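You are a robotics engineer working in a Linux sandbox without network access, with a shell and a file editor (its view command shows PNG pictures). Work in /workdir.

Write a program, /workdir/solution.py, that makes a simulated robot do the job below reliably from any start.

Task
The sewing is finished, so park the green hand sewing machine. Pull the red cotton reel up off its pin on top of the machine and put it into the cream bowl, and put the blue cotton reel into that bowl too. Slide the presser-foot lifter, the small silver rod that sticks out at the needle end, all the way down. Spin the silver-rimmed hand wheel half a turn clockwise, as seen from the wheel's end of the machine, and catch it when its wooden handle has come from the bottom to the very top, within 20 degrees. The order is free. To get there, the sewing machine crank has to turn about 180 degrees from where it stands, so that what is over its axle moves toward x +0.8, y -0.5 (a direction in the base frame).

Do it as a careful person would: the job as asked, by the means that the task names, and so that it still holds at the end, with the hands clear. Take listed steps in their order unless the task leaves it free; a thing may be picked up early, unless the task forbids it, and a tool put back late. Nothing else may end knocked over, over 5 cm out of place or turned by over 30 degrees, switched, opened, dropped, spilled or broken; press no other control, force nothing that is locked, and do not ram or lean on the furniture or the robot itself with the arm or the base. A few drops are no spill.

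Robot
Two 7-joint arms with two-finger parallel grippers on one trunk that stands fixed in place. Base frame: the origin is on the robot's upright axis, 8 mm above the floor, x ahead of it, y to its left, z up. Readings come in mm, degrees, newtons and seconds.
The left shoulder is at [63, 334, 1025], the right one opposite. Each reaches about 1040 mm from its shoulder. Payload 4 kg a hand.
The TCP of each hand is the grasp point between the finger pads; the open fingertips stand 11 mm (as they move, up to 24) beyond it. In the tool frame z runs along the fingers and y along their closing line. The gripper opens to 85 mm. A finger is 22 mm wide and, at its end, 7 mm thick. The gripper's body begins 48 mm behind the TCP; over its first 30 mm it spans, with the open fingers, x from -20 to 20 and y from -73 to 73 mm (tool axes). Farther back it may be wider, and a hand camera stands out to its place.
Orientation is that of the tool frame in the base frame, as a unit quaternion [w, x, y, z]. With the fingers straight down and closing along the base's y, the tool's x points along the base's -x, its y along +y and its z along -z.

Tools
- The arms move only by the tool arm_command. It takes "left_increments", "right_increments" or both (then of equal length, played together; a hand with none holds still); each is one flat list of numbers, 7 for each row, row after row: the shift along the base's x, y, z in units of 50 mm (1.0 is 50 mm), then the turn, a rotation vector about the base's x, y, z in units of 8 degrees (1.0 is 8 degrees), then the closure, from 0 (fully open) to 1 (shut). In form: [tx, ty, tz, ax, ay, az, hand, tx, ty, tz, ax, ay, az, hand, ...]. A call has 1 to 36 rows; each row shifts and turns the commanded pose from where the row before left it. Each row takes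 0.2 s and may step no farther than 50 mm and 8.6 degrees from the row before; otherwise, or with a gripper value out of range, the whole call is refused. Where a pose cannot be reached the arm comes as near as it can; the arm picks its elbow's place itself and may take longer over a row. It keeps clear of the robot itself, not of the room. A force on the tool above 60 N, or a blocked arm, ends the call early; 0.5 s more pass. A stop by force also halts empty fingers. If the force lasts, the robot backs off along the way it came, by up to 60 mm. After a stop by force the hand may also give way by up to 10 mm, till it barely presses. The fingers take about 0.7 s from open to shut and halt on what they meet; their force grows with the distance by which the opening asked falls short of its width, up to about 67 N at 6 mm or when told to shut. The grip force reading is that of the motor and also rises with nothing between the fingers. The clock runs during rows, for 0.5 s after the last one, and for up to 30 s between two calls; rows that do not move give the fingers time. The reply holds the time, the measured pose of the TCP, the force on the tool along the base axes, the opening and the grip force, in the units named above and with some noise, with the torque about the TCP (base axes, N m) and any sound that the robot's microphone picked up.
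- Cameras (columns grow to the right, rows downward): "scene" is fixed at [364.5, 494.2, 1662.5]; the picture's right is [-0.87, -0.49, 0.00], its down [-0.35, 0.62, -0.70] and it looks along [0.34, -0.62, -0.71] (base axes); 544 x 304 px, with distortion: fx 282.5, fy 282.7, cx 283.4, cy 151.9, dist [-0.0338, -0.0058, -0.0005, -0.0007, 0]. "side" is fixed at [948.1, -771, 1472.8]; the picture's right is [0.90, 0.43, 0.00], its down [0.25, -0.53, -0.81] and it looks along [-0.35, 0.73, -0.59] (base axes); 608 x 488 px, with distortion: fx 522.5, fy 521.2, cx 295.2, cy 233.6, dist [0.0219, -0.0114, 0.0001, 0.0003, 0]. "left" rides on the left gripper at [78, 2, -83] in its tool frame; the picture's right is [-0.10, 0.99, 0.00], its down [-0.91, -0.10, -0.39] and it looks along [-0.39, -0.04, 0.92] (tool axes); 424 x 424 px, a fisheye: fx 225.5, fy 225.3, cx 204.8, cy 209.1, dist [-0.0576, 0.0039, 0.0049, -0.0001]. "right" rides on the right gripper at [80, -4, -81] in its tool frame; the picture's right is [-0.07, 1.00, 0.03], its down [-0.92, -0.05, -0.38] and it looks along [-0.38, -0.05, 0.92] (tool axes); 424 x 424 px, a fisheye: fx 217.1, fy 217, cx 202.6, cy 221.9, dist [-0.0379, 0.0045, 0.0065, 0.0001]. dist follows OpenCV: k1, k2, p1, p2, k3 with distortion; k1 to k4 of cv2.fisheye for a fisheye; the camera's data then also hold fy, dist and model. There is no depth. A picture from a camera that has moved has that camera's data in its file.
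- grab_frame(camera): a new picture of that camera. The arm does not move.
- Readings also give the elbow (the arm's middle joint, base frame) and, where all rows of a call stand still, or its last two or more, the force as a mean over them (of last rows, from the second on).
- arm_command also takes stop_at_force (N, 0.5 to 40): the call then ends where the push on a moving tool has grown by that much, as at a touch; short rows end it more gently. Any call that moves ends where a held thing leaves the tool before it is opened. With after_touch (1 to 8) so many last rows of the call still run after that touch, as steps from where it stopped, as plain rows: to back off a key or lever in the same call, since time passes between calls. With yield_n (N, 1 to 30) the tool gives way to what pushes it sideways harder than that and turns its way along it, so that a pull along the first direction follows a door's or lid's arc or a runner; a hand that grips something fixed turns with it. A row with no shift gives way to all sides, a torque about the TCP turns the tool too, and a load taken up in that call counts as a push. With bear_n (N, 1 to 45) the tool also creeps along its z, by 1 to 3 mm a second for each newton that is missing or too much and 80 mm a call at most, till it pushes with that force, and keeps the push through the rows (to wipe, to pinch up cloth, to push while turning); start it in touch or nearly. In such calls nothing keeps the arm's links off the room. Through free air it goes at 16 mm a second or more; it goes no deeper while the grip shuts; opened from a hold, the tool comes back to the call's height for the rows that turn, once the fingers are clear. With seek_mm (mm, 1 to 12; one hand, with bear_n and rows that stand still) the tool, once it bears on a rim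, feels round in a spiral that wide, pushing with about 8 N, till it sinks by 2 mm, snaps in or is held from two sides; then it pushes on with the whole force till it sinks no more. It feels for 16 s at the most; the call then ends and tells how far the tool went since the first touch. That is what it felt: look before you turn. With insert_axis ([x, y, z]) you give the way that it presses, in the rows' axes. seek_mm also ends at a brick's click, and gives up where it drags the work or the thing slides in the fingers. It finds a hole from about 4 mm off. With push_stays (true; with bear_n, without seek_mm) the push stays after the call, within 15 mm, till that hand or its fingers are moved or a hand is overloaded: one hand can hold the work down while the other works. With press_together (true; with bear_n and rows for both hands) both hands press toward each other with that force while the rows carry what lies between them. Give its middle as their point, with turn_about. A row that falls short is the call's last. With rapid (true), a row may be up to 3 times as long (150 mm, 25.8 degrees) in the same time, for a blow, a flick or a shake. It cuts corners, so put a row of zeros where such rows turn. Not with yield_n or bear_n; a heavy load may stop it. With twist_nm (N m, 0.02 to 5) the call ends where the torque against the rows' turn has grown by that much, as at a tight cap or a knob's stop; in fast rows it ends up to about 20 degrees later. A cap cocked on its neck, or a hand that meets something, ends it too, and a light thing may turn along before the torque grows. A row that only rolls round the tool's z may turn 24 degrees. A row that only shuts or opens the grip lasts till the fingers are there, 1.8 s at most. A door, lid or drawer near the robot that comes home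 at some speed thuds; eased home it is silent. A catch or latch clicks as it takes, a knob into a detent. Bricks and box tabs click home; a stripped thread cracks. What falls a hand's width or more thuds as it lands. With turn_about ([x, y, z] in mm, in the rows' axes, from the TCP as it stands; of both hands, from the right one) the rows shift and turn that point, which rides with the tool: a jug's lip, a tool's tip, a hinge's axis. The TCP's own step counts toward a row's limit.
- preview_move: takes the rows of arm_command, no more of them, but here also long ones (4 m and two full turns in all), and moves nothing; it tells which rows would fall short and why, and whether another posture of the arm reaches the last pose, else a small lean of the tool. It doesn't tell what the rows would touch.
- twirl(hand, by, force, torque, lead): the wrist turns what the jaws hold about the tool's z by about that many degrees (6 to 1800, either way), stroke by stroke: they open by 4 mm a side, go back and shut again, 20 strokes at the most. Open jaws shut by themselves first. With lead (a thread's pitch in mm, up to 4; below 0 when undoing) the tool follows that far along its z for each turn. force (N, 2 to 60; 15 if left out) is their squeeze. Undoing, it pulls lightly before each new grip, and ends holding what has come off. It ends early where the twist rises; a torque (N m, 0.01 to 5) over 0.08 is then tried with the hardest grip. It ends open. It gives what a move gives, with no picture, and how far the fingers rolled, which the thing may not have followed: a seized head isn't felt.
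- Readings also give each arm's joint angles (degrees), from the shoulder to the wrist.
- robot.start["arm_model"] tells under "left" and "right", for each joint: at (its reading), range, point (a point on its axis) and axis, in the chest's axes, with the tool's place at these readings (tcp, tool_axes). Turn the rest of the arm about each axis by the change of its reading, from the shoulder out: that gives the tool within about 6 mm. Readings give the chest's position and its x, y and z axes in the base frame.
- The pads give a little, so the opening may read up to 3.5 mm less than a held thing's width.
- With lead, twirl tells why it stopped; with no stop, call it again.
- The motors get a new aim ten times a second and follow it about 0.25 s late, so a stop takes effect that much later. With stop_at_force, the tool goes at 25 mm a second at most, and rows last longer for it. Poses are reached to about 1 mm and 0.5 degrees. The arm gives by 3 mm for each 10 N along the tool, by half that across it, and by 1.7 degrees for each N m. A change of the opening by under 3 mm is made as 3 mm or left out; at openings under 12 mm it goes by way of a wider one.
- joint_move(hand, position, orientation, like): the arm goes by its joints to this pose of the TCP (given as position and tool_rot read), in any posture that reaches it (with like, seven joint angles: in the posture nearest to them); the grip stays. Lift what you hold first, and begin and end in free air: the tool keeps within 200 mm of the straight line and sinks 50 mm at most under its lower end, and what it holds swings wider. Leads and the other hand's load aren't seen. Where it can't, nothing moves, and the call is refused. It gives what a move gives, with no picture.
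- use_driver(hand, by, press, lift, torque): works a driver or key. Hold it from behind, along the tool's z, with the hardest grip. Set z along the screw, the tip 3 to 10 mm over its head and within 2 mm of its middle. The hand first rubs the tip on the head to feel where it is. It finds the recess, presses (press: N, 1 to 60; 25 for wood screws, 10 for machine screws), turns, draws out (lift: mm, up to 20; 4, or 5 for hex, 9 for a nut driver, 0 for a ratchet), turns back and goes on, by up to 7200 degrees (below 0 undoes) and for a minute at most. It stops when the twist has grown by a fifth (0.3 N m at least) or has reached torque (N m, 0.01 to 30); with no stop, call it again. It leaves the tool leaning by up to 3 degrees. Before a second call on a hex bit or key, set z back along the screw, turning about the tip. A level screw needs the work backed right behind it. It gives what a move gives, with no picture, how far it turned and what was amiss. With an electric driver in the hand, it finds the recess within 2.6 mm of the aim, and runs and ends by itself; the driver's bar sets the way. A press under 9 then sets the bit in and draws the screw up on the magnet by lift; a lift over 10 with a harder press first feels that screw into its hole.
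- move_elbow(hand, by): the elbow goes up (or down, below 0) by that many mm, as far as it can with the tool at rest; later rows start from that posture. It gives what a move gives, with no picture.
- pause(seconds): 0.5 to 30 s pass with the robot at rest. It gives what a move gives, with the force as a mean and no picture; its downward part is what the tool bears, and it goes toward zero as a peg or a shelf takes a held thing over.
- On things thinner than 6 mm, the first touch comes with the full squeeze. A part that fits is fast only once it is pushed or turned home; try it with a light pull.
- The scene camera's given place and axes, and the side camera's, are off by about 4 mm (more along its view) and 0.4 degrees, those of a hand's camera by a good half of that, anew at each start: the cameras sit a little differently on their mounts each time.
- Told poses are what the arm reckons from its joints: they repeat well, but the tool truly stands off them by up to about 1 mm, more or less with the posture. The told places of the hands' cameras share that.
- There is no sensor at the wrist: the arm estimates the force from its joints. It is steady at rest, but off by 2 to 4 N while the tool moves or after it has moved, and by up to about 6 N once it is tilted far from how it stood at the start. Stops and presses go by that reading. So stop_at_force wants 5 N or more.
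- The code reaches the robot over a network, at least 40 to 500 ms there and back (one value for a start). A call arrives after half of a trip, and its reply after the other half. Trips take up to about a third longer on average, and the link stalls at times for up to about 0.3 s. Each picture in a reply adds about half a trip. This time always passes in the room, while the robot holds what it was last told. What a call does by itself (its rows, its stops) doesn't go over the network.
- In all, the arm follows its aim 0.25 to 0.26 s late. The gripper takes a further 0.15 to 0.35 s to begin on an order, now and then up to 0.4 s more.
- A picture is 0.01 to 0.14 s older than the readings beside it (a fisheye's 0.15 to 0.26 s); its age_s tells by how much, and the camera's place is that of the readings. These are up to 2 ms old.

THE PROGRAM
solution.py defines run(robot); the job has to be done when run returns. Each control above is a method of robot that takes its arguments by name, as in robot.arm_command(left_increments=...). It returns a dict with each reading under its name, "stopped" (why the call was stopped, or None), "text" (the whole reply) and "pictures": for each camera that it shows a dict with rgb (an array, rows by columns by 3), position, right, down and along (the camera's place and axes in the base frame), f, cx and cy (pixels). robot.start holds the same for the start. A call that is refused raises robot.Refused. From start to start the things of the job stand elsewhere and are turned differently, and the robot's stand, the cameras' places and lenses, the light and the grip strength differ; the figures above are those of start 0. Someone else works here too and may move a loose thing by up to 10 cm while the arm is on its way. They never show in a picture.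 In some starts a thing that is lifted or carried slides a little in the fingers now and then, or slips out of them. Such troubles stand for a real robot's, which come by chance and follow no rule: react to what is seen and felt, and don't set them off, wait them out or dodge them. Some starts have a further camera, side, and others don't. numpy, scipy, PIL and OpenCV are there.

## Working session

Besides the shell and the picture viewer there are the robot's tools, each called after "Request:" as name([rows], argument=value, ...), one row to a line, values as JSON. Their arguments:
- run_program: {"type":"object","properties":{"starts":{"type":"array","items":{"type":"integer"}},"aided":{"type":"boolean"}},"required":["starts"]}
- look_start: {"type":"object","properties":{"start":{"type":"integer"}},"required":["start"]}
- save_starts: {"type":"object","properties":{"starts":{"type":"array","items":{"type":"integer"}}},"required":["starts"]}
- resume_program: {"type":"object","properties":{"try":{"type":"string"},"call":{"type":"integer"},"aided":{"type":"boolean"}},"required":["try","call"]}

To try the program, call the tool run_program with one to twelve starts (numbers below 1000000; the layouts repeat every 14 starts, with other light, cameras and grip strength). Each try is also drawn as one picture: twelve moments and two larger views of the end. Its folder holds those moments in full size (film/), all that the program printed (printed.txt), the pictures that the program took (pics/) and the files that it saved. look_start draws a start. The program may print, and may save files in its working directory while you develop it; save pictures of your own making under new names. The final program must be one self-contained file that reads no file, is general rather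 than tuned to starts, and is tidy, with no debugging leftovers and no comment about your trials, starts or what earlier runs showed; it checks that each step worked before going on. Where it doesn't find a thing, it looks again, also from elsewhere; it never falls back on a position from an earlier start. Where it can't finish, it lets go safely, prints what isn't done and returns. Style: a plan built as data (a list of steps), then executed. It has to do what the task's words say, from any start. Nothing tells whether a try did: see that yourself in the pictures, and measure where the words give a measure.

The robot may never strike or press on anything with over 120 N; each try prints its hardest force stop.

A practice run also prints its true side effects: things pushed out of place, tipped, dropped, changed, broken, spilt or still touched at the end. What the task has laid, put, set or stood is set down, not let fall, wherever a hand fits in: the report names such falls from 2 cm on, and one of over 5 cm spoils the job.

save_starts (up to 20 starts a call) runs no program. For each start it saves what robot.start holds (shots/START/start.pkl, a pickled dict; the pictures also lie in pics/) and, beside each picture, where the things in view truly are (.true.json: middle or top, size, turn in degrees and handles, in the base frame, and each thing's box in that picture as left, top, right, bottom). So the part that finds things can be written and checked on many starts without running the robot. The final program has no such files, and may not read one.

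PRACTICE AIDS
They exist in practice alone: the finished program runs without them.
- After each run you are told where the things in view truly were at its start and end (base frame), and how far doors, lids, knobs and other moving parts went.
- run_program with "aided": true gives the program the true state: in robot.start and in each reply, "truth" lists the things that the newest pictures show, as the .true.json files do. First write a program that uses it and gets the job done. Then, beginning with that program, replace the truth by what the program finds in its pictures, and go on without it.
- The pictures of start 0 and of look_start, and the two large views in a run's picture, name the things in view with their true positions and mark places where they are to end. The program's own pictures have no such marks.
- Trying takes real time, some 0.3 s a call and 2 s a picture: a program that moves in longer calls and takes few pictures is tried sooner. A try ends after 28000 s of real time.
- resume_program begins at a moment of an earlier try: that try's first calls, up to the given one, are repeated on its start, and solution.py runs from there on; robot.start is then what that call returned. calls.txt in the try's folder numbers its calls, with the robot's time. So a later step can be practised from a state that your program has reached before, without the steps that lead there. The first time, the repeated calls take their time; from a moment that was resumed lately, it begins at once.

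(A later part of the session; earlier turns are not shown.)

Request:
run_program(starts=[70000,70001,70002,70003,70004,70005,70006])

```text
start 70000: the program ran to its end; ended at 358 s after 172 calls; force stops 0; side effects: none; picture: runs/020_start70000/film.png
truly, at the start (base frame, mm): reel of red machine thread middle [772.0, -255.0, 1005.0], turned -30.0 degrees; sugar basin middle [658.0, 193.0, 777.0], turned -152.0 degrees; cotton reel middle [640.0, -54.0, 772.0], turned -18.0 degrees; presser foot lifter middle [906.0, -71.0, 873.0], slid to 0.2 (shut 0.0, open 27.0); sewing machine crank middle [696.0, -374.0, 950.0], turned to 0.0 degrees (shut 0.0, open 360.0)
truly, at the end (base frame, mm): reel of red machine thread middle [669.0, 199.0, 775.0], turned 9.0 degrees; sugar basin middle [656.0, 191.0, 777.0], turned -152.0 degrees; cotton reel middle [644.0, 184.0, 780.0], turned -24.0 degrees; presser foot lifter middle [906.0, -71.0, 846.0], slid to 27.0 (shut 0.0, open 27.0); sewing machine crank middle [696.0, -374.0, 963.0], turned to 178.8 degrees (shut 0.0, open 360.0)
truly, parts that move: presser foot lifter slides from 0 (shut) to 27 (open) mm: 0.2 at the start, 0.2 to 27 on the way, 27 at the end; sewing machine crank turns from 0 (shut) to 360 (open) degrees: 0 at the start, -0.2 to 178.8 on the way, 178.8 at the end; needle bar slides from 0 (shut) to 30 (open) mm: 2 at the start, 2 to 27.7 on the way, 27.7 at the end; sewing table scrap drawer slides from 0 (shut) to 352 (open) mm: 52.6 at the start, 52.6 to 52.6 on the way, 52.6 at the end; sewing table button drawer slides from 0 (shut) to 352 (open) mm: 0 at the start, 0 to 0 on the way, 0 at the end; sewing table thread drawer slides from 0 (shut) to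 352 (open) mm: 54.8 at the start, 54.8 to 54.8 on the way, 54.8 at the end
put the red reel into the bowl: stopped in row 8 (right hand): the held thing left the tool; the commanded pose is now the measured one
The sewing machine is parked.

start 70001: the program ran to its end; ended at 273 s after 132 calls; force stops 0; side effects: none; picture: runs/020_start70001/film.png
truly, at the start (base frame, mm): reel of red machine thread middle [688.0, -375.0, 1012.0], turned -3.0 degrees; sugar basin middle [571.0, 73.0, 784.0], turned 175.0 degrees; cotton reel middle [573.0, -163.0, 779.0], turned 8.0 degrees; presser foot lifter middle [830.0, -198.0, 880.0], slid to 0.2 (shut 0.0, open 27.0); sewing machine crank middle [605.0, -490.0, 957.0], turned to 0.0 degrees (shut 0.0, open 360.0)
truly, at the end (base frame, mm): reel of red machine thread middle [584.0, 72.0, 781.0], turned 55.0 degrees; sugar basin middle [570.0, 74.0, 784.0], turned 175.0 degrees; cotton reel middle [554.0, 76.0, 788.0], turned 6.0 degrees; presser foot lifter middle [831.0, -198.0, 853.0], slid to 27.0 (shut 0.0, open 27.0); sewing machine crank middle [607.0, -490.0, 969.0], turned to 179.4 degrees (shut 0.0, open 360.0)
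truly, parts that move: presser foot lifter slides from 0 (shut) to 27 (open) mm: 0.2 at the start, -0 to 27 on the way, 27 at the end; sewing machine crank turns from 0 (shut) to 360 (open) degrees: 0 at the start, -1 to 179.5 on the way, 179.4 at the end; needle bar slides from 0 (shut) to 30 (open) mm: 2 at the start, 2 to 23.1 on the way, 3.9 at the end; sewing table scrap drawer slides from 0 (shut) to 352 (open) mm: 0 at the start, 0 to 0 on the way, 0 at the end; sewing table button drawer slides from 0 (shut) to 352 (open) mm: 0 at the start, 0 to 0 on the way, 0 at the end
The sewing machine is parked.

start 70002: the program ran to its end; ended at 468 s after 192 calls; force stops 0; side effects: none; picture: runs/020_start70002/film.png
truly, at the start (base frame, mm): reel of red machine thread middle [886.0, 340.0, 1007.0], turned -61.0 degrees; sugar basin middle [568.0, 484.0, 779.0], turned 57.0 degrees; cotton reel middle [656.0, 376.0, 774.0], turned 40.0 degrees; presser foot lifter middle [827.0, 560.0, 875.0], slid to 0.2 (shut 0.0, open 27.0); sewing machine crank middle [931.0, 206.0, 952.0], turned to 0.0 degrees (shut 0.0, open 360.0); quilt patch middle [428.0, 576.0, 756.0], its own corners [[313.0, 573.0, 756.0], [427.0, 465.0, 758.0], [537.0, 577.0, 758.0], [423.0, 685.0, 757.0]], 100% lying open
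truly, at the end (base frame, mm): reel of red machine thread middle [572.0, 486.0, 775.0], turned -29.0 degrees; sugar basin middle [562.0, 477.0, 779.0], turned 57.0 degrees; cotton reel middle [551.0, 463.0, 785.0], turned 81.0 degrees; presser foot lifter middle [827.0, 560.0, 848.0], slid to 27.0 (shut 0.0, open 27.0); sewing machine crank middle [930.0, 206.0, 964.0], turned to 177.6 degrees (shut 0.0, open 360.0)
truly, parts that move: presser foot lifter slides from 0 (shut) to 27 (open) mm: 0.2 at the start, -0 to 27 on the way, 27 at the end; sewing machine crank turns from 0 (shut) to 360 (open) degrees: 0 at the start, 0 to 177.7 on the way, 177.6 at the end; needle bar slides from 0 (shut) to 30 (open) mm: 2 at the start, 2 to 27.8 on the way, 27.6 at the end; sewing table button drawer slides from 0 (shut) to 352 (open) mm: 0 at the start, 0 to 0 on the way, 0 at the end; sewing table thread drawer slides from 0 (shut) to 352 (open) mm: 0 at the start, 0 to 0 on the way, 0 at the end
The sewing machine is parked.

start 70003: the program ran to its end; ended at 300 s after 142 calls; force stops 0; side effects: none; picture: runs/020_start70003/film.png
truly, at the start (base frame, mm): reel of red machine thread middle [656.0, 666.0, 1007.0], turned -6.0 degrees; sugar basin middle [241.0, 588.0, 778.0], turned 135.0 degrees; cotton reel middle [445.0, 554.0, 774.0], turned 84.0 degrees; presser foot lifter middle [477.0, 808.0, 874.0], slid to 0.2 (shut 0.0, open 27.0); sewing machine crank middle [771.0, 585.0, 951.0], turned to 0.0 degrees (shut 0.0, open 360.0)
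truly, at the end (base frame, mm): reel of red machine thread middle [250.0, 578.0, 775.0], turned -47.0 degrees; sugar basin middle [240.0, 588.0, 778.0], turned 135.0 degrees; cotton reel middle [228.0, 600.0, 784.0], turned -170.0 degrees; presser foot lifter middle [477.0, 808.0, 847.0], slid to 27.0 (shut 0.0, open 27.0); sewing machine crank middle [771.0, 585.0, 964.0], turned to 179.1 degrees (shut 0.0, open 360.0)
truly, parts that move: presser foot lifter slides from 0 (shut) to 27 (open) mm: 0.2 at the start, 0.1 to 27 on the way, 27 at the end; sewing machine crank turns from 0 (shut) to 360 (open) degrees: 0 at the start, -0.2 to 179.1 on the way, 179.1 at the end; needle bar slides from 0 (shut) to 30 (open) mm: 2 at the start, 2 to 27.7 on the way, 27.7 at the end; sewing table scrap drawer slides from 0 (shut) to 352 (open) mm: 0 at the start, 0 to 0 on the way, 0 at the end; sewing table button drawer slides from 0 (shut) to 352 (open) mm: 0 at the start, 0 to 0 on the way, 0 at the end; sewing table thread drawer slides from 0 (shut) to 352 (open) mm: 0 at the start, 0 to 0 on the way, 0 at the end
The sewing machine is parked.

start 70004: the program ran to its end; ended at 356 s after 162 calls; force stops 0; side effects: none; picture: runs/020_start70004/film.png
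truly, at the start (base frame, mm): reel of red machine thread middle [858.0, 246.0, 1012.0], turned -58.0 degrees; sugar basin middle [546.0, 374.0, 783.0], turned 31.0 degrees; cotton reel middle [620.0, 276.0, 779.0], turned 33.0 degrees; presser foot lifter middle [796.0, 465.0, 879.0], slid to 0.2 (shut 0.0, open 27.0); sewing machine crank middle [904.0, 112.0, 956.0], turned to 0.0 degrees (shut 0.0, open 360.0)
truly, at the end (base frame, mm): reel of red machine thread middle [542.0, 364.0, 780.0], turned -119.0 degrees; sugar basin middle [546.0, 377.0, 783.0], turned 31.0 degrees; cotton reel middle [553.0, 392.0, 788.0], turned 102.0 degrees; presser foot lifter middle [796.0, 465.0, 853.0], slid to 27.0 (shut 0.0, open 27.0); sewing machine crank middle [904.0, 112.0, 969.0], turned to 178.4 degrees (shut 0.0, open 360.0)
truly, parts that move: presser foot lifter slides from 0 (shut) to 27 (open) mm: 0.2 at the start, 0.1 to 27 on the way, 27 at the end; sewing machine crank turns from 0 (shut) to 360 (open) degrees: 0 at the start, 0 to 178.4 on the way, 178.4 at the end; needle bar slides from 0 (shut) to 30 (open) mm: 2 at the start, 2 to 27.8 on the way, 27.6 at the end; sewing table button drawer slides from 0 (shut) to 352 (open) mm: 0 at the start, 0 to 0 on the way, 0 at the end; sewing table scrap drawer slides from 0 (shut) to 352 (open) mm: 0 at the start, 0 to 0 on the way, 0 at the end; sewing table thread drawer slides from 0 (shut) to 352 (open) mm: 60.8 at the start, 60.8 to 60.8 on the way, 60.8 at the end
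The sewing machine is parked.

start 70005: the program ran to its end; ended at 295 s after 132 calls; force stops 0; side effects: none; picture: runs/020_start70005/film.png
truly, at the start (base frame, mm): reel of red machine thread middle [735.0, -638.0, 1019.0], turned 89.0 degrees; sugar basin middle [794.0, -150.0, 790.0], turned 28.0 degrees; cotton reel middle [539.0, -387.0, 786.0], turned 13.0 degrees; presser foot lifter middle [869.0, -454.0, 887.0], slid to 0.2 (shut 0.0, open 27.0); sewing machine crank middle [659.0, -757.0, 963.0], turned to 0.0 degrees (shut 0.0, open 360.0)
truly, at the end (base frame, mm): reel of red machine thread middle [808.0, -153.0, 788.0], turned 98.0 degrees; sugar basin middle [794.0, -150.0, 790.0], turned 28.0 degrees; cotton reel middle [779.0, -149.0, 794.0], turned 76.0 degrees; presser foot lifter middle [869.0, -454.0, 860.0], slid to 27.0 (shut 0.0, open 27.0); sewing machine crank middle [659.0, -757.0, 976.0], turned to 178.5 degrees (shut 0.0, open 360.0)
truly, parts that move: presser foot lifter slides from 0 (shut) to 27 (open) mm: 0.2 at the start, 0.2 to 27 on the way, 27 at the end; sewing machine crank turns from 0 (shut) to 360 (open) degrees: 0 at the start, 0 to 178.5 on the way, 178.5 at the end; needle bar slides from 0 (shut) to 30 (open) mm: 2 at the start, 2 to 27.6 on the way, 27.6 at the end; sewing table scrap drawer slides from 0 (shut) to 352 (open) mm: 0 at the start, 0 to 0 on the way, 0 at the end; sewing table button drawer slides from 0 (shut) to 352 (open) mm: 48.3 at the start, 48.3 to 48.3 on the way, 48.3 at the end
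The sewing machine is parked.

start 70006: the program ran to its end; ended at 301 s after 131 calls; force stops 0; side effects: none; picture: runs/020_start70006/film.png
truly, at the start (base frame, mm): reel of red machine thread middle [319.0, -819.0, 1023.0], turned -24.0 degrees; sugar basin middle [576.0, -514.0, 795.0], turned 122.0 degrees; cotton reel middle [351.0, -582.0, 790.0], turned -27.0 degrees; presser foot lifter middle [541.0, -766.0, 891.0], slid to 0.2 (shut 0.0, open 27.0); sewing machine crank middle [185.0, -860.0, 968.0], turned to 0.0 degrees (shut 0.0, open 360.0)
truly, at the end (base frame, mm): reel of red machine thread middle [591.0, -519.0, 792.0], turned 18.0 degrees; sugar basin middle [576.0, -514.0, 795.0], turned 122.0 degrees; cotton reel middle [562.0, -509.0, 798.0], turned -23.0 degrees; presser foot lifter middle [541.0, -766.0, 864.0], slid to 27.0 (shut 0.0, open 27.0); sewing machine crank middle [184.0, -859.0, 980.0], turned to 179.6 degrees (shut 0.0, open 360.0)
truly, parts that move: presser foot lifter slides from 0 (shut) to 27 (open) mm: 0.2 at the start, -0 to 27 on the way, 27 at the end; sewing machine crank turns from 0 (shut) to 360 (open) degrees: 0 at the start, -0.5 to 179.6 on the way, 179.6 at the end; needle bar slides from 0 (shut) to 30 (open) mm: 2 at the start, 2 to 27.7 on the way, 27.7 at the end; sewing table scrap drawer slides from 0 (shut) to 352 (open) mm: 28.7 at the start, 28.7 to 28.7 on the way, 28.7 at the end; sewing table button drawer slides from 0 (shut) to 352 (open) mm: 50.2 at the start, 50.2 to 50.2 on the way, 50.2 at the end; sewing table thread drawer slides from 0 (shut) to 352 (open) mm: 0 at the start, 0 to 0 on the way, 0 at the end
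The sewing machine is parked.
```

```bash
cd /workdir && cmp solution.py solution_v3.py && wc -l solution.py && grep -n -i -E "truth|pickle|DBG|open\(" solution.py | head
```

```text
1791 solution.py
```

Request:
run_program(starts=[70007,70008,70009,70010,70011,70012,70013])

```text
start 70007: the program ran to its end; ended at 406 s after 179 calls; force stops 0; side effects: none; picture: runs/021_start70007/film.png
truly, at the start (base frame, mm): reel of red machine thread middle [904.0, 154.0, 1010.0], turned -129.0 degrees; sugar basin middle [605.0, 402.0, 782.0], turned -43.0 degrees; cotton reel middle [681.0, 190.0, 777.0], turned 60.0 degrees; presser foot lifter middle [842.0, 374.0, 878.0], slid to 0.2 (shut 0.0, open 27.0); sewing machine crank middle [949.0, 21.0, 955.0], turned to 0.0 degrees (shut 0.0, open 360.0)
truly, at the end (base frame, mm): reel of red machine thread middle [620.0, 403.0, 779.0], turned -116.0 degrees; sugar basin middle [607.0, 402.0, 782.0], turned -42.0 degrees; cotton reel middle [589.0, 402.0, 790.0], turned 80.0 degrees; presser foot lifter middle [842.0, 374.0, 851.0], slid to 27.0 (shut 0.0, open 27.0); sewing machine crank middle [949.0, 21.0, 968.0], turned to 178.8 degrees (shut 0.0, open 360.0)
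truly, parts that move: presser foot lifter slides from 0 (shut) to 27 (open) mm: 0.2 at the start, -0 to 27 on the way, 27 at the end; sewing machine crank turns from 0 (shut) to 360 (open) degrees: 0 at the start, 0 to 178.8 on the way, 178.8 at the end; needle bar slides from 0 (shut) to 30 (open) mm: 2 at the start, 2 to 27.8 on the way, 27.7 at the end; sewing table scrap drawer slides from 0 (shut) to 352 (open) mm: 69.6 at the start, 69.6 to 69.6 on the way, 69.6 at the end; sewing table button drawer slides from 0 (shut) to 352 (open) mm: 0 at the start, 0 to 0 on the way, 0 at the end; sewing table thread drawer slides from 0 (shut) to 352 (open) mm: 0 at the start, 0 to 0 on the way, 0 at the end
The sewing machine is parked.

start 70008: the program ran to its end; ended at 418 s after 211 calls; force stops 0; side effects: none; picture: runs/021_start70008/film.png
truly, at the start (base frame, mm): reel of red machine thread middle [807.0, 307.0, 1023.0], turned 121.0 degrees; sugar basin middle [464.0, 527.0, 795.0], turned -136.0 degrees; cotton reel middle [587.0, 327.0, 790.0], turned 43.0 degrees; presser foot lifter middle [741.0, 525.0, 891.0], slid to 0.2 (shut 0.0, open 27.0); sewing machine crank middle [856.0, 175.0, 968.0], turned to 0.0 degrees (shut 0.0, open 360.0)
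truly, at the end (base frame, mm): reel of red machine thread middle [456.0, 512.0, 791.0], turned -171.0 degrees; sugar basin middle [467.0, 521.0, 795.0], turned -132.0 degrees; cotton reel middle [478.0, 533.0, 799.0], turned 86.0 degrees; presser foot lifter middle [741.0, 525.0, 864.0], slid to 27.0 (shut 0.0, open 27.0); sewing machine crank middle [856.0, 175.0, 980.0], turned to 179.2 degrees (shut 0.0, open 360.0)
truly, parts that move: presser foot lifter slides from 0 (shut) to 27 (open) mm: 0.2 at the start, 0 to 27 on the way, 27 at the end; sewing machine crank turns from 0 (shut) to 360 (open) degrees: 0 at the start, 0 to 179.2 on the way, 179.2 at the end; needle bar slides from 0 (shut) to 30 (open) mm: 2 at the start, 2 to 27.7 on the way, 27.7 at the end; sewing table scrap drawer slides from 0 (shut) to 352 (open) mm: 0 at the start, 0 to 0 on the way, 0 at the end; sewing table button drawer slides from 0 (shut) to 352 (open) mm: 66.2 at the start, 66.2 to 66.2 on the way, 66.2 at the end; sewing table thread drawer slides from 0 (shut) to 352 (open) mm: 0 at the start, 0 to 0 on the way, 0 at the end
The sewing machine is parked.

start 70009: the program ran to its end; ended at 297 s after 134 calls; force stops 0; side effects: none; picture: runs/021_start70009/film.png
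truly, at the start (base frame, mm): reel of red machine thread middle [824.0, -81.0, 1012.0], turned -49.0 degrees; sugar basin middle [709.0, 253.0, 784.0], turned 18.0 degrees; cotton reel middle [698.0, 118.0, 779.0], turned -1.0 degrees; presser foot lifter middle [949.0, 109.0, 880.0], slid to 0.2 (shut 0.0, open 27.0); sewing machine crank middle [754.0, -203.0, 957.0], turned to 0.0 degrees (shut 0.0, open 360.0)
truly, at the end (base frame, mm): reel of red machine thread middle [723.0, 251.0, 780.0], turned -23.0 degrees; sugar basin middle [709.0, 253.0, 784.0], turned 18.0 degrees; cotton reel middle [692.0, 257.0, 790.0], turned 35.0 degrees; presser foot lifter middle [949.0, 109.0, 853.0], slid to 27.0 (shut 0.0, open 27.0); sewing machine crank middle [754.0, -203.0, 969.0], turned to 180.1 degrees (shut 0.0, open 360.0)
truly, parts that move: presser foot lifter slides from 0 (shut) to 27 (open) mm: 0.2 at the start, -0 to 27 on the way, 27 at the end; sewing machine crank turns from 0 (shut) to 360 (open) degrees: 0 at the start, 0 to 180.1 on the way, 180.1 at the end; needle bar slides from 0 (shut) to 30 (open) mm: 2 at the start, 2 to 27.7 on the way, 27.7 at the end; sewing table button drawer slides from 0 (shut) to 352 (open) mm: 57.4 at the start, 57.4 to 57.4 on the way, 57.4 at the end; sewing table scrap drawer slides from 0 (shut) to 352 (open) mm: 0 at the start, 0 to 0 on the way, 0 at the end; sewing table thread drawer slides from 0 (shut) to 352 (open) mm: 0 at the start, 0 to 0 on the way, 0 at the end
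The sewing machine is parked.

start 70010: the program ran to its end; ended at 274 s after 132 calls; force stops 0; side effects: none; picture: runs/021_start70010/film.png
truly, at the start (base frame, mm): reel of red machine thread middle [283.0, -767.0, 1017.0], turned 13.0 degrees; sugar basin middle [531.0, -397.0, 788.0], turned -110.0 degrees; cotton reel middle [310.0, -463.0, 784.0], turned -60.0 degrees; presser foot lifter middle [507.0, -729.0, 884.0], slid to 0.2 (shut 0.0, open 27.0); sewing machine crank middle [146.0, -799.0, 961.0], turned to 0.0 degrees (shut 0.0, open 360.0)
truly, at the end (base frame, mm): reel of red machine thread middle [543.0, -405.0, 785.0], turned 39.0 degrees; sugar basin middle [531.0, -397.0, 788.0], turned -110.0 degrees; cotton reel middle [519.0, -386.0, 792.0], turned -82.0 degrees; presser foot lifter middle [507.0, -729.0, 858.0], slid to 27.0 (shut 0.0, open 27.0); sewing machine crank middle [146.0, -799.0, 974.0], turned to 179.7 degrees (shut 0.0, open 360.0)
truly, parts that move: presser foot lifter slides from 0 (shut) to 27 (open) mm: 0.2 at the start, 0 to 27 on the way, 27 at the end; sewing machine crank turns from 0 (shut) to 360 (open) degrees: 0 at the start, -0.6 to 179.7 on the way, 179.7 at the end; needle bar slides from 0 (shut) to 30 (open) mm: 2 at the start, 2 to 27.7 on the way, 27.7 at the end; sewing table scrap drawer slides from 0 (shut) to 352 (open) mm: 0 at the start, 0 to 0 on the way, 0 at the end; sewing table button drawer slides from 0 (shut) to 352 (open) mm: 0 at the start, 0 to 0 on the way, 0 at the end; sewing table thread drawer slides from 0 (shut) to 352 (open) mm: 32.2 at the start, 32.2 to 32.2 on the way, 32.2 at the end
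The sewing machine is parked.

start 70011: the program ran to its end; ended at 340 s after 150 calls; force stops 0; side effects: none; picture: runs/021_start70011/film.png
truly, at the start (base frame, mm): reel of red machine thread middle [835.0, 213.0, 1006.0], turned 178.0 degrees; sugar basin middle [498.0, 499.0, 778.0], turned -35.0 degrees; cotton reel middle [613.0, 274.0, 773.0], turned 41.0 degrees; presser foot lifter middle [801.0, 439.0, 874.0], slid to 0.2 (shut 0.0, open 27.0); sewing machine crank middle [864.0, 76.0, 951.0], turned to 0.0 degrees (shut 0.0, open 360.0)
truly, at the end (base frame, mm): reel of red machine thread middle [509.0, 490.0, 775.0], turned 164.0 degrees; sugar basin middle [497.0, 499.0, 778.0], turned -34.0 degrees; cotton reel middle [484.0, 508.0, 782.0], turned 1.0 degrees; presser foot lifter middle [801.0, 439.0, 847.0], slid to 27.0 (shut 0.0, open 27.0); sewing machine crank middle [864.0, 75.0, 963.0], turned to 175.9 degrees (shut 0.0, open 360.0)
truly, parts that move: presser foot lifter slides from 0 (shut) to 27 (open) mm: 0.2 at the start, 0 to 27 on the way, 27 at the end; sewing machine crank turns from 0 (shut) to 360 (open) degrees: 0 at the start, 0 to 175.9 on the way, 175.9 at the end; needle bar slides from 0 (shut) to 30 (open) mm: 2 at the start, 2 to 27.7 on the way, 27.4 at the end; sewing table scrap drawer slides from 0 (shut) to 352 (open) mm: 32.2 at the start, 32.2 to 32.2 on the way, 32.2 at the end; sewing table thread drawer slides from 0 (shut) to 352 (open) mm: 52.4 at the start, 52.4 to 52.4 on the way, 52.4 at the end; sewing table button drawer slides from 0 (shut) to 352 (open) mm: 0 at the start, 0 to 0 on the way, 0 at the end
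The sewing machine is parked.

start 70012: the program ran to its end; ended at 339 s after 145 calls; force stops 0; side effects: none; picture: runs/021_start70012/film.png
truly, at the start (base frame, mm): reel of red machine thread middle [608.0, 436.0, 1018.0], turned 89.0 degrees; sugar basin middle [232.0, 611.0, 789.0], turned 26.0 degrees; cotton reel middle [392.0, 490.0, 785.0], turned 24.0 degrees; presser foot lifter middle [567.0, 660.0, 885.0], slid to 0.2 (shut 0.0, open 27.0); sewing machine crank middle [641.0, 299.0, 962.0], turned to 0.0 degrees (shut 0.0, open 360.0); needle bar middle [552.0, 636.0, 874.0], slid to 2.0 (shut 0.0, open 30.0); hand sewing machine middle [594.0, 494.0, 905.0], turned -77.0 degrees
truly, at the end (base frame, mm): reel of red machine thread middle [246.0, 605.0, 786.0], turned 85.0 degrees; sugar basin middle [232.0, 611.0, 789.0], turned 26.0 degrees; cotton reel middle [217.0, 614.0, 793.0], turned -8.0 degrees; presser foot lifter middle [567.0, 660.0, 858.0], slid to 27.0 (shut 0.0, open 27.0); sewing machine crank middle [641.0, 299.0, 975.0], turned to 177.8 degrees (shut 0.0, open 360.0)
truly, parts that move: presser foot lifter slides from 0 (shut) to 27 (open) mm: 0.2 at the start, 0 to 27 on the way, 27 at the end; sewing machine crank turns from 0 (shut) to 360 (open) degrees: 0 at the start, 0 to 177.8 on the way, 177.8 at the end; needle bar slides from 0 (shut) to 30 (open) mm: 2 at the start, 2 to 27.6 on the way, 27.6 at the end; sewing table scrap drawer slides from 0 (shut) to 352 (open) mm: 0 at the start, 0 to 0 on the way, 0 at the end; sewing table button drawer slides from 0 (shut) to 352 (open) mm: 0 at the start, 0 to 0 on the way, 0 at the end; sewing table thread drawer slides from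 0 (shut) to 352 (open) mm: 32.8 at the start, 32.8 to 32.8 on the way, 32.8 at the end
The sewing machine is parked.

start 70013: the program ran to its end; ended at 343 s after 131 calls; force stops 0; side effects: none; picture: runs/021_start70013/film.png
truly, at the start (base frame, mm): reel of red machine thread middle [522.0, 709.0, 1014.0], turned 41.0 degrees; sugar basin middle [103.0, 594.0, 785.0], turned -85.0 degrees; cotton reel middle [328.0, 609.0, 781.0], turned 75.0 degrees; presser foot lifter middle [344.0, 851.0, 881.0], slid to 0.2 (shut 0.0, open 27.0); sewing machine crank middle [636.0, 627.0, 958.0], turned to 0.0 degrees (shut 0.0, open 360.0)
truly, at the end (base frame, mm): reel of red machine thread middle [117.0, 589.0, 782.0], turned 37.0 degrees; sugar basin middle [103.0, 594.0, 785.0], turned -85.0 degrees; cotton reel middle [87.0, 597.0, 790.0], turned 28.0 degrees; presser foot lifter middle [344.0, 851.0, 855.0], slid to 27.0 (shut 0.0, open 27.0); sewing machine crank middle [636.0, 627.0, 971.0], turned to 180.0 degrees (shut 0.0, open 360.0)
truly, parts that move: presser foot lifter slides from 0 (shut) to 27 (open) mm: 0.2 at the start, 0.1 to 27 on the way, 27 at the end; sewing machine crank turns from 0 (shut) to 360 (open) degrees: 0 at the start, 0 to 180 on the way, 180 at the end; needle bar slides from 0 (shut) to 30 (open) mm: 2 at the start, 2 to 27.7 on the way, 27.7 at the end; sewing table scrap drawer slides from 0 (shut) to 352 (open) mm: 0 at the start, 0 to 0 on the way, 0 at the end; sewing table button drawer slides from 0 (shut) to 352 (open) mm: 0 at the start, 0 to 0 on the way, 0 at the end; sewing table thread drawer slides from 0 (shut) to 352 (open) mm: 28.5 at the start, 28.5 to 28.5 on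 the way, 28.5 at the end
The sewing machine is parked.
```

View /workdir/runs/021_start70008/film.png

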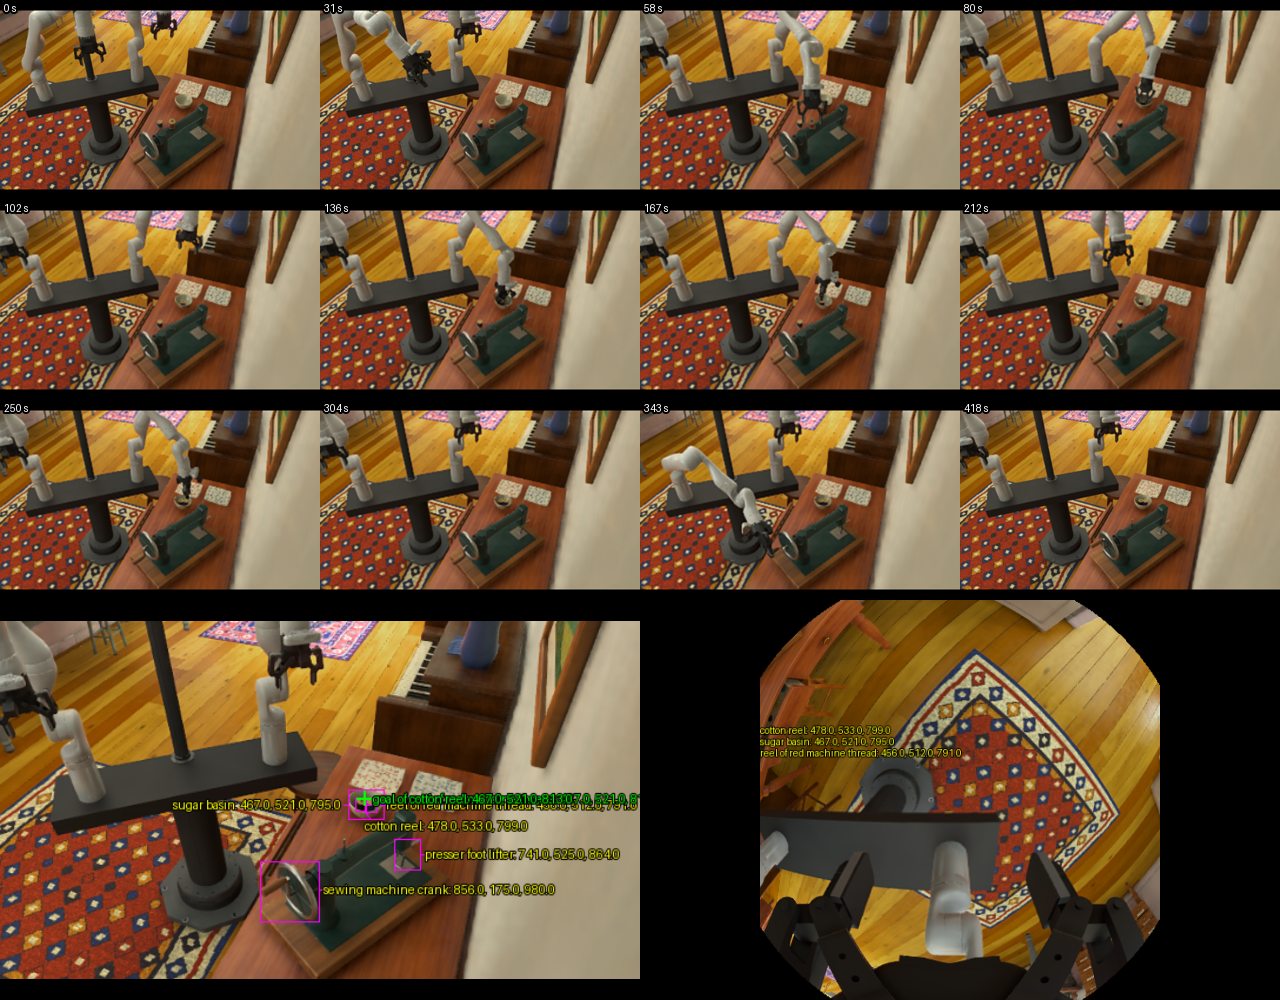

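View /workdir/runs/021_start70007/film.png

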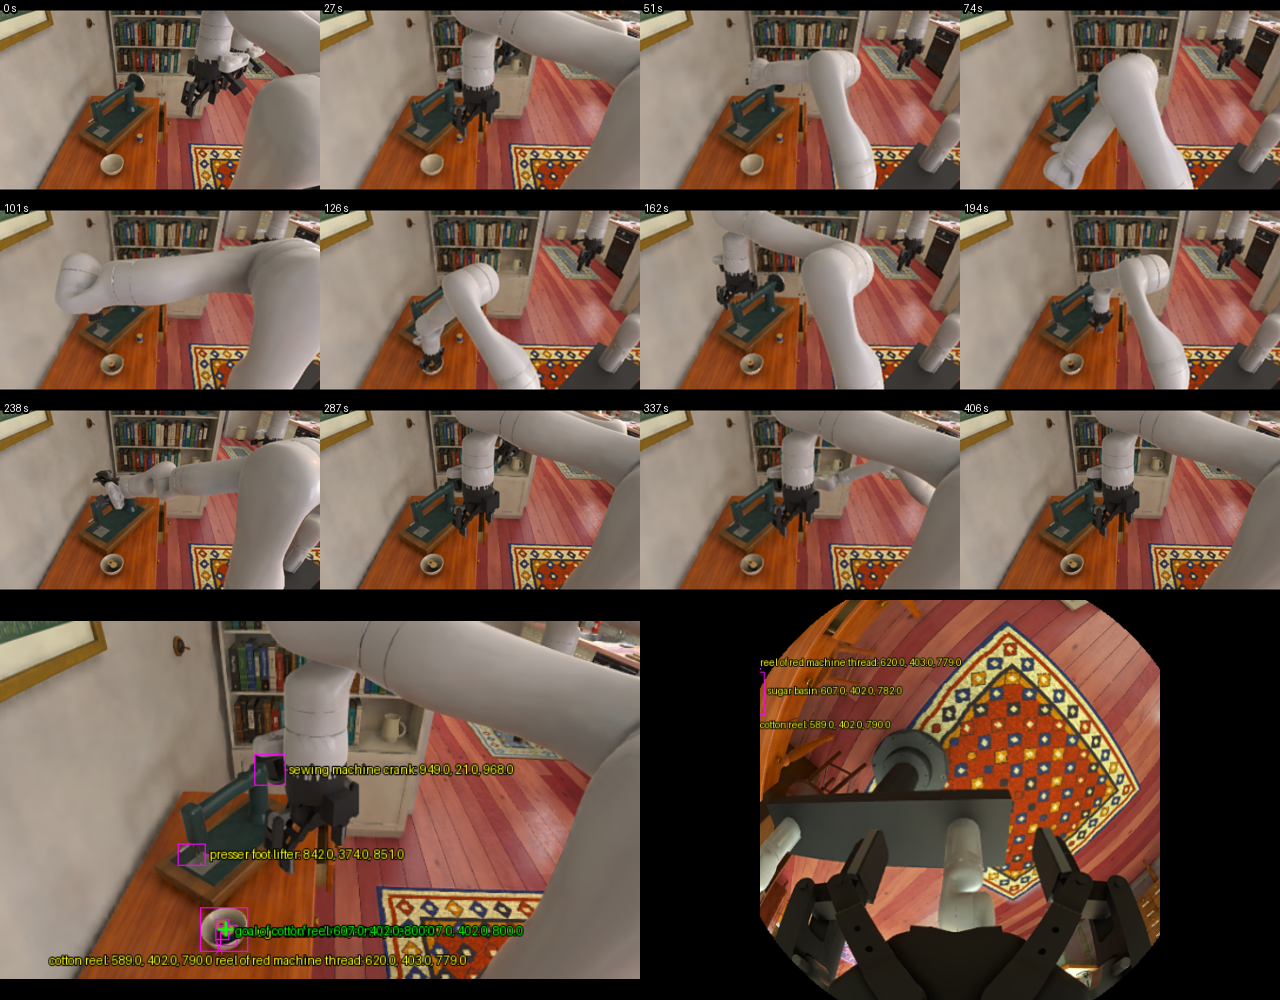

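```bash
cd /workdir && for s in 70007 70008; do echo == $s; ls runs/021_start$s; cat runs/021_start$s/printed.txt; cut -c1-220 runs/021_start$s/calls.txt | head -5; done
```

```text
== 70007
calls.txt
film
film.png
pics
printed.txt
solution.py
The sewing machine is parked.
1 9.6 s joint_move
2 16.7 s joint_move
3 18.0 s pause
4 18.3 s grab_frame
5 22.1 s joint_move
== 70008
calls.txt
film
film.png
pics
printed.txt
solution.py
The sewing machine is parked.
1 9.4 s joint_move
2 20.9 s joint_move
3 21.9 s pause
4 22.0 s grab_frame
5 25.8 s joint_move
```

```bash
cd /workdir && cat t19.py; for s in 70007 70008; do echo == $s; ls runs/021_start$s/pics | grep png | tr '\n' ' '; echo; done
```

```text
from lib import *
import json,sys
def pv(run,name):
    p=json.load(open(f'runs/{run}/pics/{name}.json'));p=p.get('camera',p) if isinstance(p.get('camera'),dict) else p
    p['rgb']=cv2.imread(f'runs/{run}/pics/{name}.png')[...,::-1];return View(name.split('_')[1],p,np.zeros((0,4)))
if __name__=='__main__':
    run=sys.argv[1];t=list(map(float,sys.argv[2].split(',')))
    mont([crop(pv(run,n),t,85,300)[1] for n in sys.argv[3:]],5,'v/a.png')
== 70007
000_left.png 000_right.png 000_scene.png 000_side.png 006_left.png 011_right.png 014_scene.png 016_side.png 024_left.png 027_left.png 039_left.png 043_left.png 051_left.png 054_left.png 062_left.png 066_left.png 076_left.png 080_left.png 087_left.png 090_left.png 098_left.png 101_left.png 111_left.png 115_left.png 122_left.png 125_left.png 131_left.png 133_scene.png 135_side.png 138_left.png 152_left.png 158_right.png 160_scene.png 162_side.png 168_right.png 209_right.png 214_right.png 
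== 70008
000_left.png 000_right.png 000_scene.png 000_side.png 006_left.png 011_right.png 013_scene.png 015_side.png 023_left.png 026_left.png 037_left.png 041_left.png 050_left.png 053_left.png 061_left.png 065_left.png 075_left.png 078_left.png 085_left.png 089_left.png 096_left.png 099_left.png 109_left.png 112_left.png 119_left.png 122_left.png 130_left.png 133_left.png 143_left.png 146_left.png 154_left.png 157_left.png 163_left.png 165_scene.png 167_side.png 170_left.png 184_left.png 190_right.png 192_scene.png 194_side.png 199_right.png 241_right.png 245_right.png 
```

```bash
cd /workdir && grep -n "def \|^class " solution.py | sed -n 60,200p; grep -n "print(" solution.py
```

```text
393:def ramp(values, zero, one):
397:def known_mean(values, axis=0, least=1):
402:def agreed(scores):
408:def contrast(tints, others, plain=0.2):
412:def grid(*axes):
422:def outline(view, solid):
434:def opposites(points, normals):
439:def free_outline(view, solids, screens):
448:def find_edges(view, image, points, normals, reach):
462:class Fit:
470:def fit_outline(thing, spread, views, shade, reaches, screens):
513:def greenness(view):
518:def red_level(view):
522:def fit_machine(machine, views):
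528:def machine_guesses(views):
553:def find_machine(views, last_seen=None):
560:def find_wall(views, machine):
575:def best_outline(views, values, solids_at, plain, least):
577:    def score(view, solids):
590:def find_crank_angle(views, machine, expected):
599:def find_lifter_drop(views, machine):
609:def disc(centre, radius, spacing):
616:def desk_places(scene, near, within):
624:def paleness(view):
629:def find_bowl(views, scene, near, within):
650:def woodiness(tints):
655:def threadiness(tints, colour):
662:def reel_likeness(view, colour, centres, axes):
675:    def spokes(degrees, about=axis, width=1):
679:    def tints(points):
682:    def evidence(likeness, inside, outside, shading):
705:def patches(views, places, likeness):
715:def reel_poses(colour, views, scene, near, within):
736:def settled_in_bowl(reels, scene):
744:def aligned(reel, views):
761:def find_reel(colour, views, scene, near, within, benefit=0.0):
767:    def scored():
787:def spot_reel(colour, views, scene, near, within):
802:def finger_reach(opening):
807:def hand_spheres(opening):
822:class Arm:
827:    def __init__(self, start, hand):
838:    def forward(self, q):
849:    def solve(self, q, places, rotations, steps, keep_swivel=False):
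864:    def postures(self, places, rotations, swivel):
872:    def margin(self, q):
875:    def links(self, q):
887:class Route:
898:def between(start, end, count):
905:def step_count(start, end, mm, degrees):
910:def sample_routes(routes):
924:def carried(places, rotations, offsets):
929:class Planner:
935:    def __init__(self, arms, scene):
938:    def rank(self, routes, postures, opening, ignore=None, from_here=False):
946:    def feasible(self, hand, routes, postures, spheres, ignore, from_here):
968:    def first_postures(self, arm, places, rotations):
973:    def hand_gap(self, places, rotations, spheres, ignore=None):
976:    def link_gap(self, hand, postures, q):
985:    def arm_cost(self, hand, postures, q, places, rotations):
1002:    def transfer_cost(self, hand, postures, goals, spheres):
1016:class Setback(Exception):
1021:class Load:
1029:class Body:
1034:    def __init__(self, robot):
1044:    def pose(self, hand):
1048:    def width(self, hand):
1051:    def force(self, hand):
1055:    def postures(self):
1058:    def spheres(self):
1070:    def rest(self, seconds):
1073:    def start_views(self):
1076:    def view(self, camera):
1082:    def fixed_views(self):
1085:    def rows(self, hand, poses, mm, degrees):
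1094:    def drive(self, hand, *poses, mm=20, degrees=6, **options):
1110:    def move(self, hand, *poses, **options):
1122:    def set_opening(self, hand, opening):
1128:    def can_follow(self, hand, poses):
1135:    def swing_to(self, hand, pose, posture, halvings=2):
1169:class Job:
1172:    def __init__(self, robot):
1182:    def overhead(self, hand, pose):
1189:    def rise(self, hand):
1195:    def park(self, hand):
1209:    def begin(self, routes, opening, purpose, ignore=None):
1223:    def stand_back(self):
1229:    def hands_are_clear(self):
1233:    def recover(self):
1255:    def look_at(self, target, azimuth, away):
1265:    def overview(self, side):
1270:    def search_machine(self):
1290:    def search_desk(self, finder, name, views=()):
1308:    def survey(self):
1329:    def knows_scene(self):
1332:    def confirm_machine(self, view):
1340:    def grips_reel(self, hand):
1343:    def ways_across(self, hand, start, end):
1350:    def outward_hand(self, hand, target, tilt, aside=0):
1354:    def way_out(self, reel, grasp):
1360:    def pick_routes(self, reel, opening):
1384:    def begin_pick(self, reel):
1391:    def reach_for(self, colour):
1412:    def pick_up(self, colour):
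1426:    def lowering_routes(self, spots, opening, tilt):
1451:    def way_down(self, spots, opening, purpose):
1461:    def bowl_spots(self):
1473:    def check_load(self):
1477:    def track_bowl(self, camera, within):
1483:    def search_bowl(self):
1494:    def lower_into_bowl(self, opening):
1520:    def let_go(self, opening, above):
1528:    def put_in_bowl(self):
1542:    def set_down(self):
1557:    def stow_reel(self, colour):
1567:    def reel_is_stowed(self, colour):
1570:    def make_room(self, colour):
1577:    def leaves_room(self, colour):
1584:    def side_hand(self, end, pitch, skew):
1594:    def lifter_routes(self):
1606:    def push_down(self, hand, start, travel):
1621:    def grip_lifter(self):
1637:    def lower_lifter(self):
1651:    def measure_lifter(self, camera):
1656:    def lifter_is_down(self):
1661:    def measure_crank(self, views):
1667:    def strokes(self, angle, pitch, skew, span):
1679:    def wheel_routes(self, angle):
1691:    def reach_for_handle(self):
1705:    def crank_up(self):
1724:    def turn_wheel(self):
1729:    def handle_is_on_top(self):
1737:class Step:
1760:def attempt(job, name, action):
1773:def carry_out(job, step):
1784:def run(robot):
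1767:        print(f"{name}: {trouble}")
1791:    print("Not done: " + "; ".join(not_done) if not_done else "The sewing machine is parked.")
```

```bash
cd /workdir && python t19.py 021_start70008 465,524,795 037_left 041_left 053_left 065_left 078_left 089_left 099_left 112_left 122_left 133_left 146_left 154_left 157_left 163_left 165_scene && cp v/a.png v/a8.png && python t19.py 021_start70007 606,402,782 039_left 043_left 054_left 066_left 080_left 090_left 101_left 115_left 125_left 131_left && cp v/a.png v/a7.png; sed -n 1473,1583p solution.py; sed -n 1735,1791p solution.py
```

```text
    def check_load(self):
        if not self.grips_reel(self.body.load.hand):
            raise Setback(f"the {self.body.load.reel.colour} reel has slipped out of the fingers")

    def track_bowl(self, camera, within):
        """Measures the bowl again; returns how far off it was, or None if this camera does not show it."""
        bowl = find_bowl([self.body.view(camera)], self.scene, self.scene.bowl.origin, within)
        self.check_load()
        return self.scene.move_bowl(bowl) if bowl else None

    def search_bowl(self):
        """Looks for the bowl from higher up and with every camera; the reel stays over the desk."""
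        body, hand = self.body, self.body.load.hand
        self.rise(hand)
        place, rotation = body.pose(hand)
        for roll in (0, 45, -45):
            body.drive(hand, (place, rotation @ turn(Z, roll)))
            if any(self.track_bowl(camera, 2 * NEARBY) is not None for camera in [hand] + body.fixed_cameras):
                return
        raise Setback("the bowl is not where it was")

    def lower_into_bowl(self, opening):
        """Carries the reel to the bowl, looks at the bowl twice on the way down, and lowers the reel in.

        A reel that has slid down in the fingers touches early; later rounds allow more for that.
        """
        body, hand, just_found = self.body, self.body.load.hand, False
        for allowance in (22, 28, 34, 40):
            planned = self.scene.bowl.origin
            poses = self.way_down(self.bowl_spots(), opening, "reach into the bowl")
            body.move(hand, poses["up"], poses["across"], poses["hover"])
            if self.track_bowl(hand, NEARBY) is None and not just_found:
                self.search_bowl()
                just_found = True
                continue
            shift = level(self.scene.bowl.origin - planned)
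            if norm(shift) > 10:
                continue
            poses = {name: (place + shift, rotation) for name, (place, rotation) in poses.items()}
            body.move(hand, poses["above"], mm=5, stop_at_force=10)
            if (self.track_bowl(hand, NEARBY) or 0) < 5:
                body.drive(hand, poses["down"], mm=2.5, stop_at_force=6)
                if norm(body.pose(hand)[0] - poses["down"][0]) < allowance:
                    return poses
            body.move(hand, poses["above"], poses["hover"], mm=12)
        raise Setback("the reel does not go into the bowl")

    def let_go(self, opening, above):
        """Opens the fingers a little and draws them off the reel."""
        hand = self.body.load.hand
        self.body.set_opening(hand, opening)
        self.body.load = None
        self.body.move(hand, above, mm=8)
        self.body.set_opening(hand, FULL_OPENING)

    def put_in_bowl(self):
        scene, body = self.scene, self.body
        hand, colour = body.load.hand, body.load.reel.colour
        self.check_load()
        opening = body.width(hand) + RELEASE_PLAY
        poses = self.lower_into_bowl(opening)
        self.let_go(opening, poses["above"])
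        views = [body.view(hand)]
        body.move(hand, poses["hover"])
        views.append(body.view(hand))
        scene.move_bowl(find_bowl(views, scene, scene.bowl.origin, NEARBY) or scene.bowl)
        for name in [colour, *filter(scene.in_bowl, scene.reels)]:
            scene.reels[name] = find_reel(name, views, scene, scene.bowl.origin, Bowl.ROOM)

    def set_down(self):
        """Puts a reel that cannot go into the bowl on the free desk between bowl and machine."""
        scene, body, hand = self.scene, self.body, self.body.load.hand
        corners = scene.machine.place(level(block(*Machine.BASE))[::2])
        places = np.linspace(scene.bowl.origin, corners, 16).reshape(-1, 3)
        room = np.min([thing.distance(places + 40 * Z) for thing in scene.things()], 0)
        spots = [(place, max(0, 80 - gap) / 5) for place, gap in zip(places, room) if gap > 30]
        opening = body.width(hand) + RELEASE_PLAY
        poses = self.way_down(spots, opening, "set the reel down")
        body.move(hand, poses["up"], poses["across"], poses["hover"], poses["above"])
        place, rotation = poses["down"]
        body.drive(hand, (place - 8 * Z, rotation), mm=2.5, stop_at_force=6)
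        self.let_go(opening, poses["above"])
        self.rise(hand)

    def stow_reel(self, colour):
        scene = self.scene
        if not self.body.load:
            if not scene.reels[colour]:
                scene.reels[colour] = self.search_desk(partial(spot_reel, colour), f"{colour} reel")
            if scene.in_bowl(colour):
                return
            self.pick_up(colour)
        self.put_in_bowl()

    def reel_is_stowed(self, colour):
        return self.scene.in_bowl(colour)

    def make_room(self, colour):
        """Takes the reel up again and sets it to one side, if it has come to rest in the middle of the bowl."""
        if not self.leaves_room(colour):
            self.pick_up(colour)
        if self.body.load:
            self.put_in_bowl()

    def leaves_room(self, colour):
        scene = self.scene
        alone = list(filter(scene.in_bowl, scene.reels)) == [colour]
        return not alone or norm(level(scene.reels[colour].centre - scene.bowl.origin)) > 0.8 * SIDE_STEP

    # The lifter


@dataclass(frozen=True)
class Step:
    """A skill of Job, the check that it worked, the arguments of both, and how often to try."""

    name: str
    action: object
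    check: object
    arguments: tuple = ()
    tries: int = 3
    needs_survey: bool = True


PLAN = [
    Step("find the machine and the bowl", Job.survey, Job.knows_scene, needs_survey=False),
    Step("put the red reel into the bowl", Job.stow_reel, Job.reel_is_stowed, ("red",), tries=5),
    Step("leave room in the bowl for the blue reel", Job.make_room, Job.leaves_room, ("red",), tries=2),
    Step("put the blue reel into the bowl", Job.stow_reel, Job.reel_is_stowed, ("blue",), tries=5),
    Step("see that the red reel is in the bowl, too", Job.stow_reel, Job.reel_is_stowed, ("red",)),
    Step("slide the presser-foot lifter down", Job.lower_lifter, Job.lifter_is_down),
    Step("turn the hand wheel until its handle is on top", Job.turn_wheel, Job.handle_is_on_top, tries=4),
    Step("take the hands clear", Job.stand_back, Job.hands_are_clear, needs_survey=False),
]


def attempt(job, name, action):
    """Runs the action; on a setback it says why and frees the hands. Tells whether the action ran through."""
    troubles = Setback, job.body.robot.Refused
    try:
        action()
        return True
    except troubles as trouble:
        print(f"{name}: {trouble}")
        with suppress(*troubles):
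            job.recover()
        return False


def carry_out(job, step):
    """Tries the step until its check holds; after a setback the scene is surveyed anew."""
    action, check = (partial(function, job, *step.arguments) for function in (step.action, step.check))
    for _ in range(step.tries):
        ready = job.surveyed or job.body.load or not step.needs_survey or attempt(job, step.name, job.survey)
        if ready and attempt(job, step.name, action) and check():
            return
    if job.body.load:
        attempt(job, "set the reel down", job.set_down)


def run(robot):
    job = Job(robot)
    for step in PLAN:
        carry_out(job, step)
        if not job.knows_scene() or job.body.load:
            break
    not_done = [step.name for step in PLAN if not (job.knows_scene() and step.check(job, *step.arguments))]
    print("Not done: " + "; ".join(not_done) if not_done else "The sewing machine is parked.")
```

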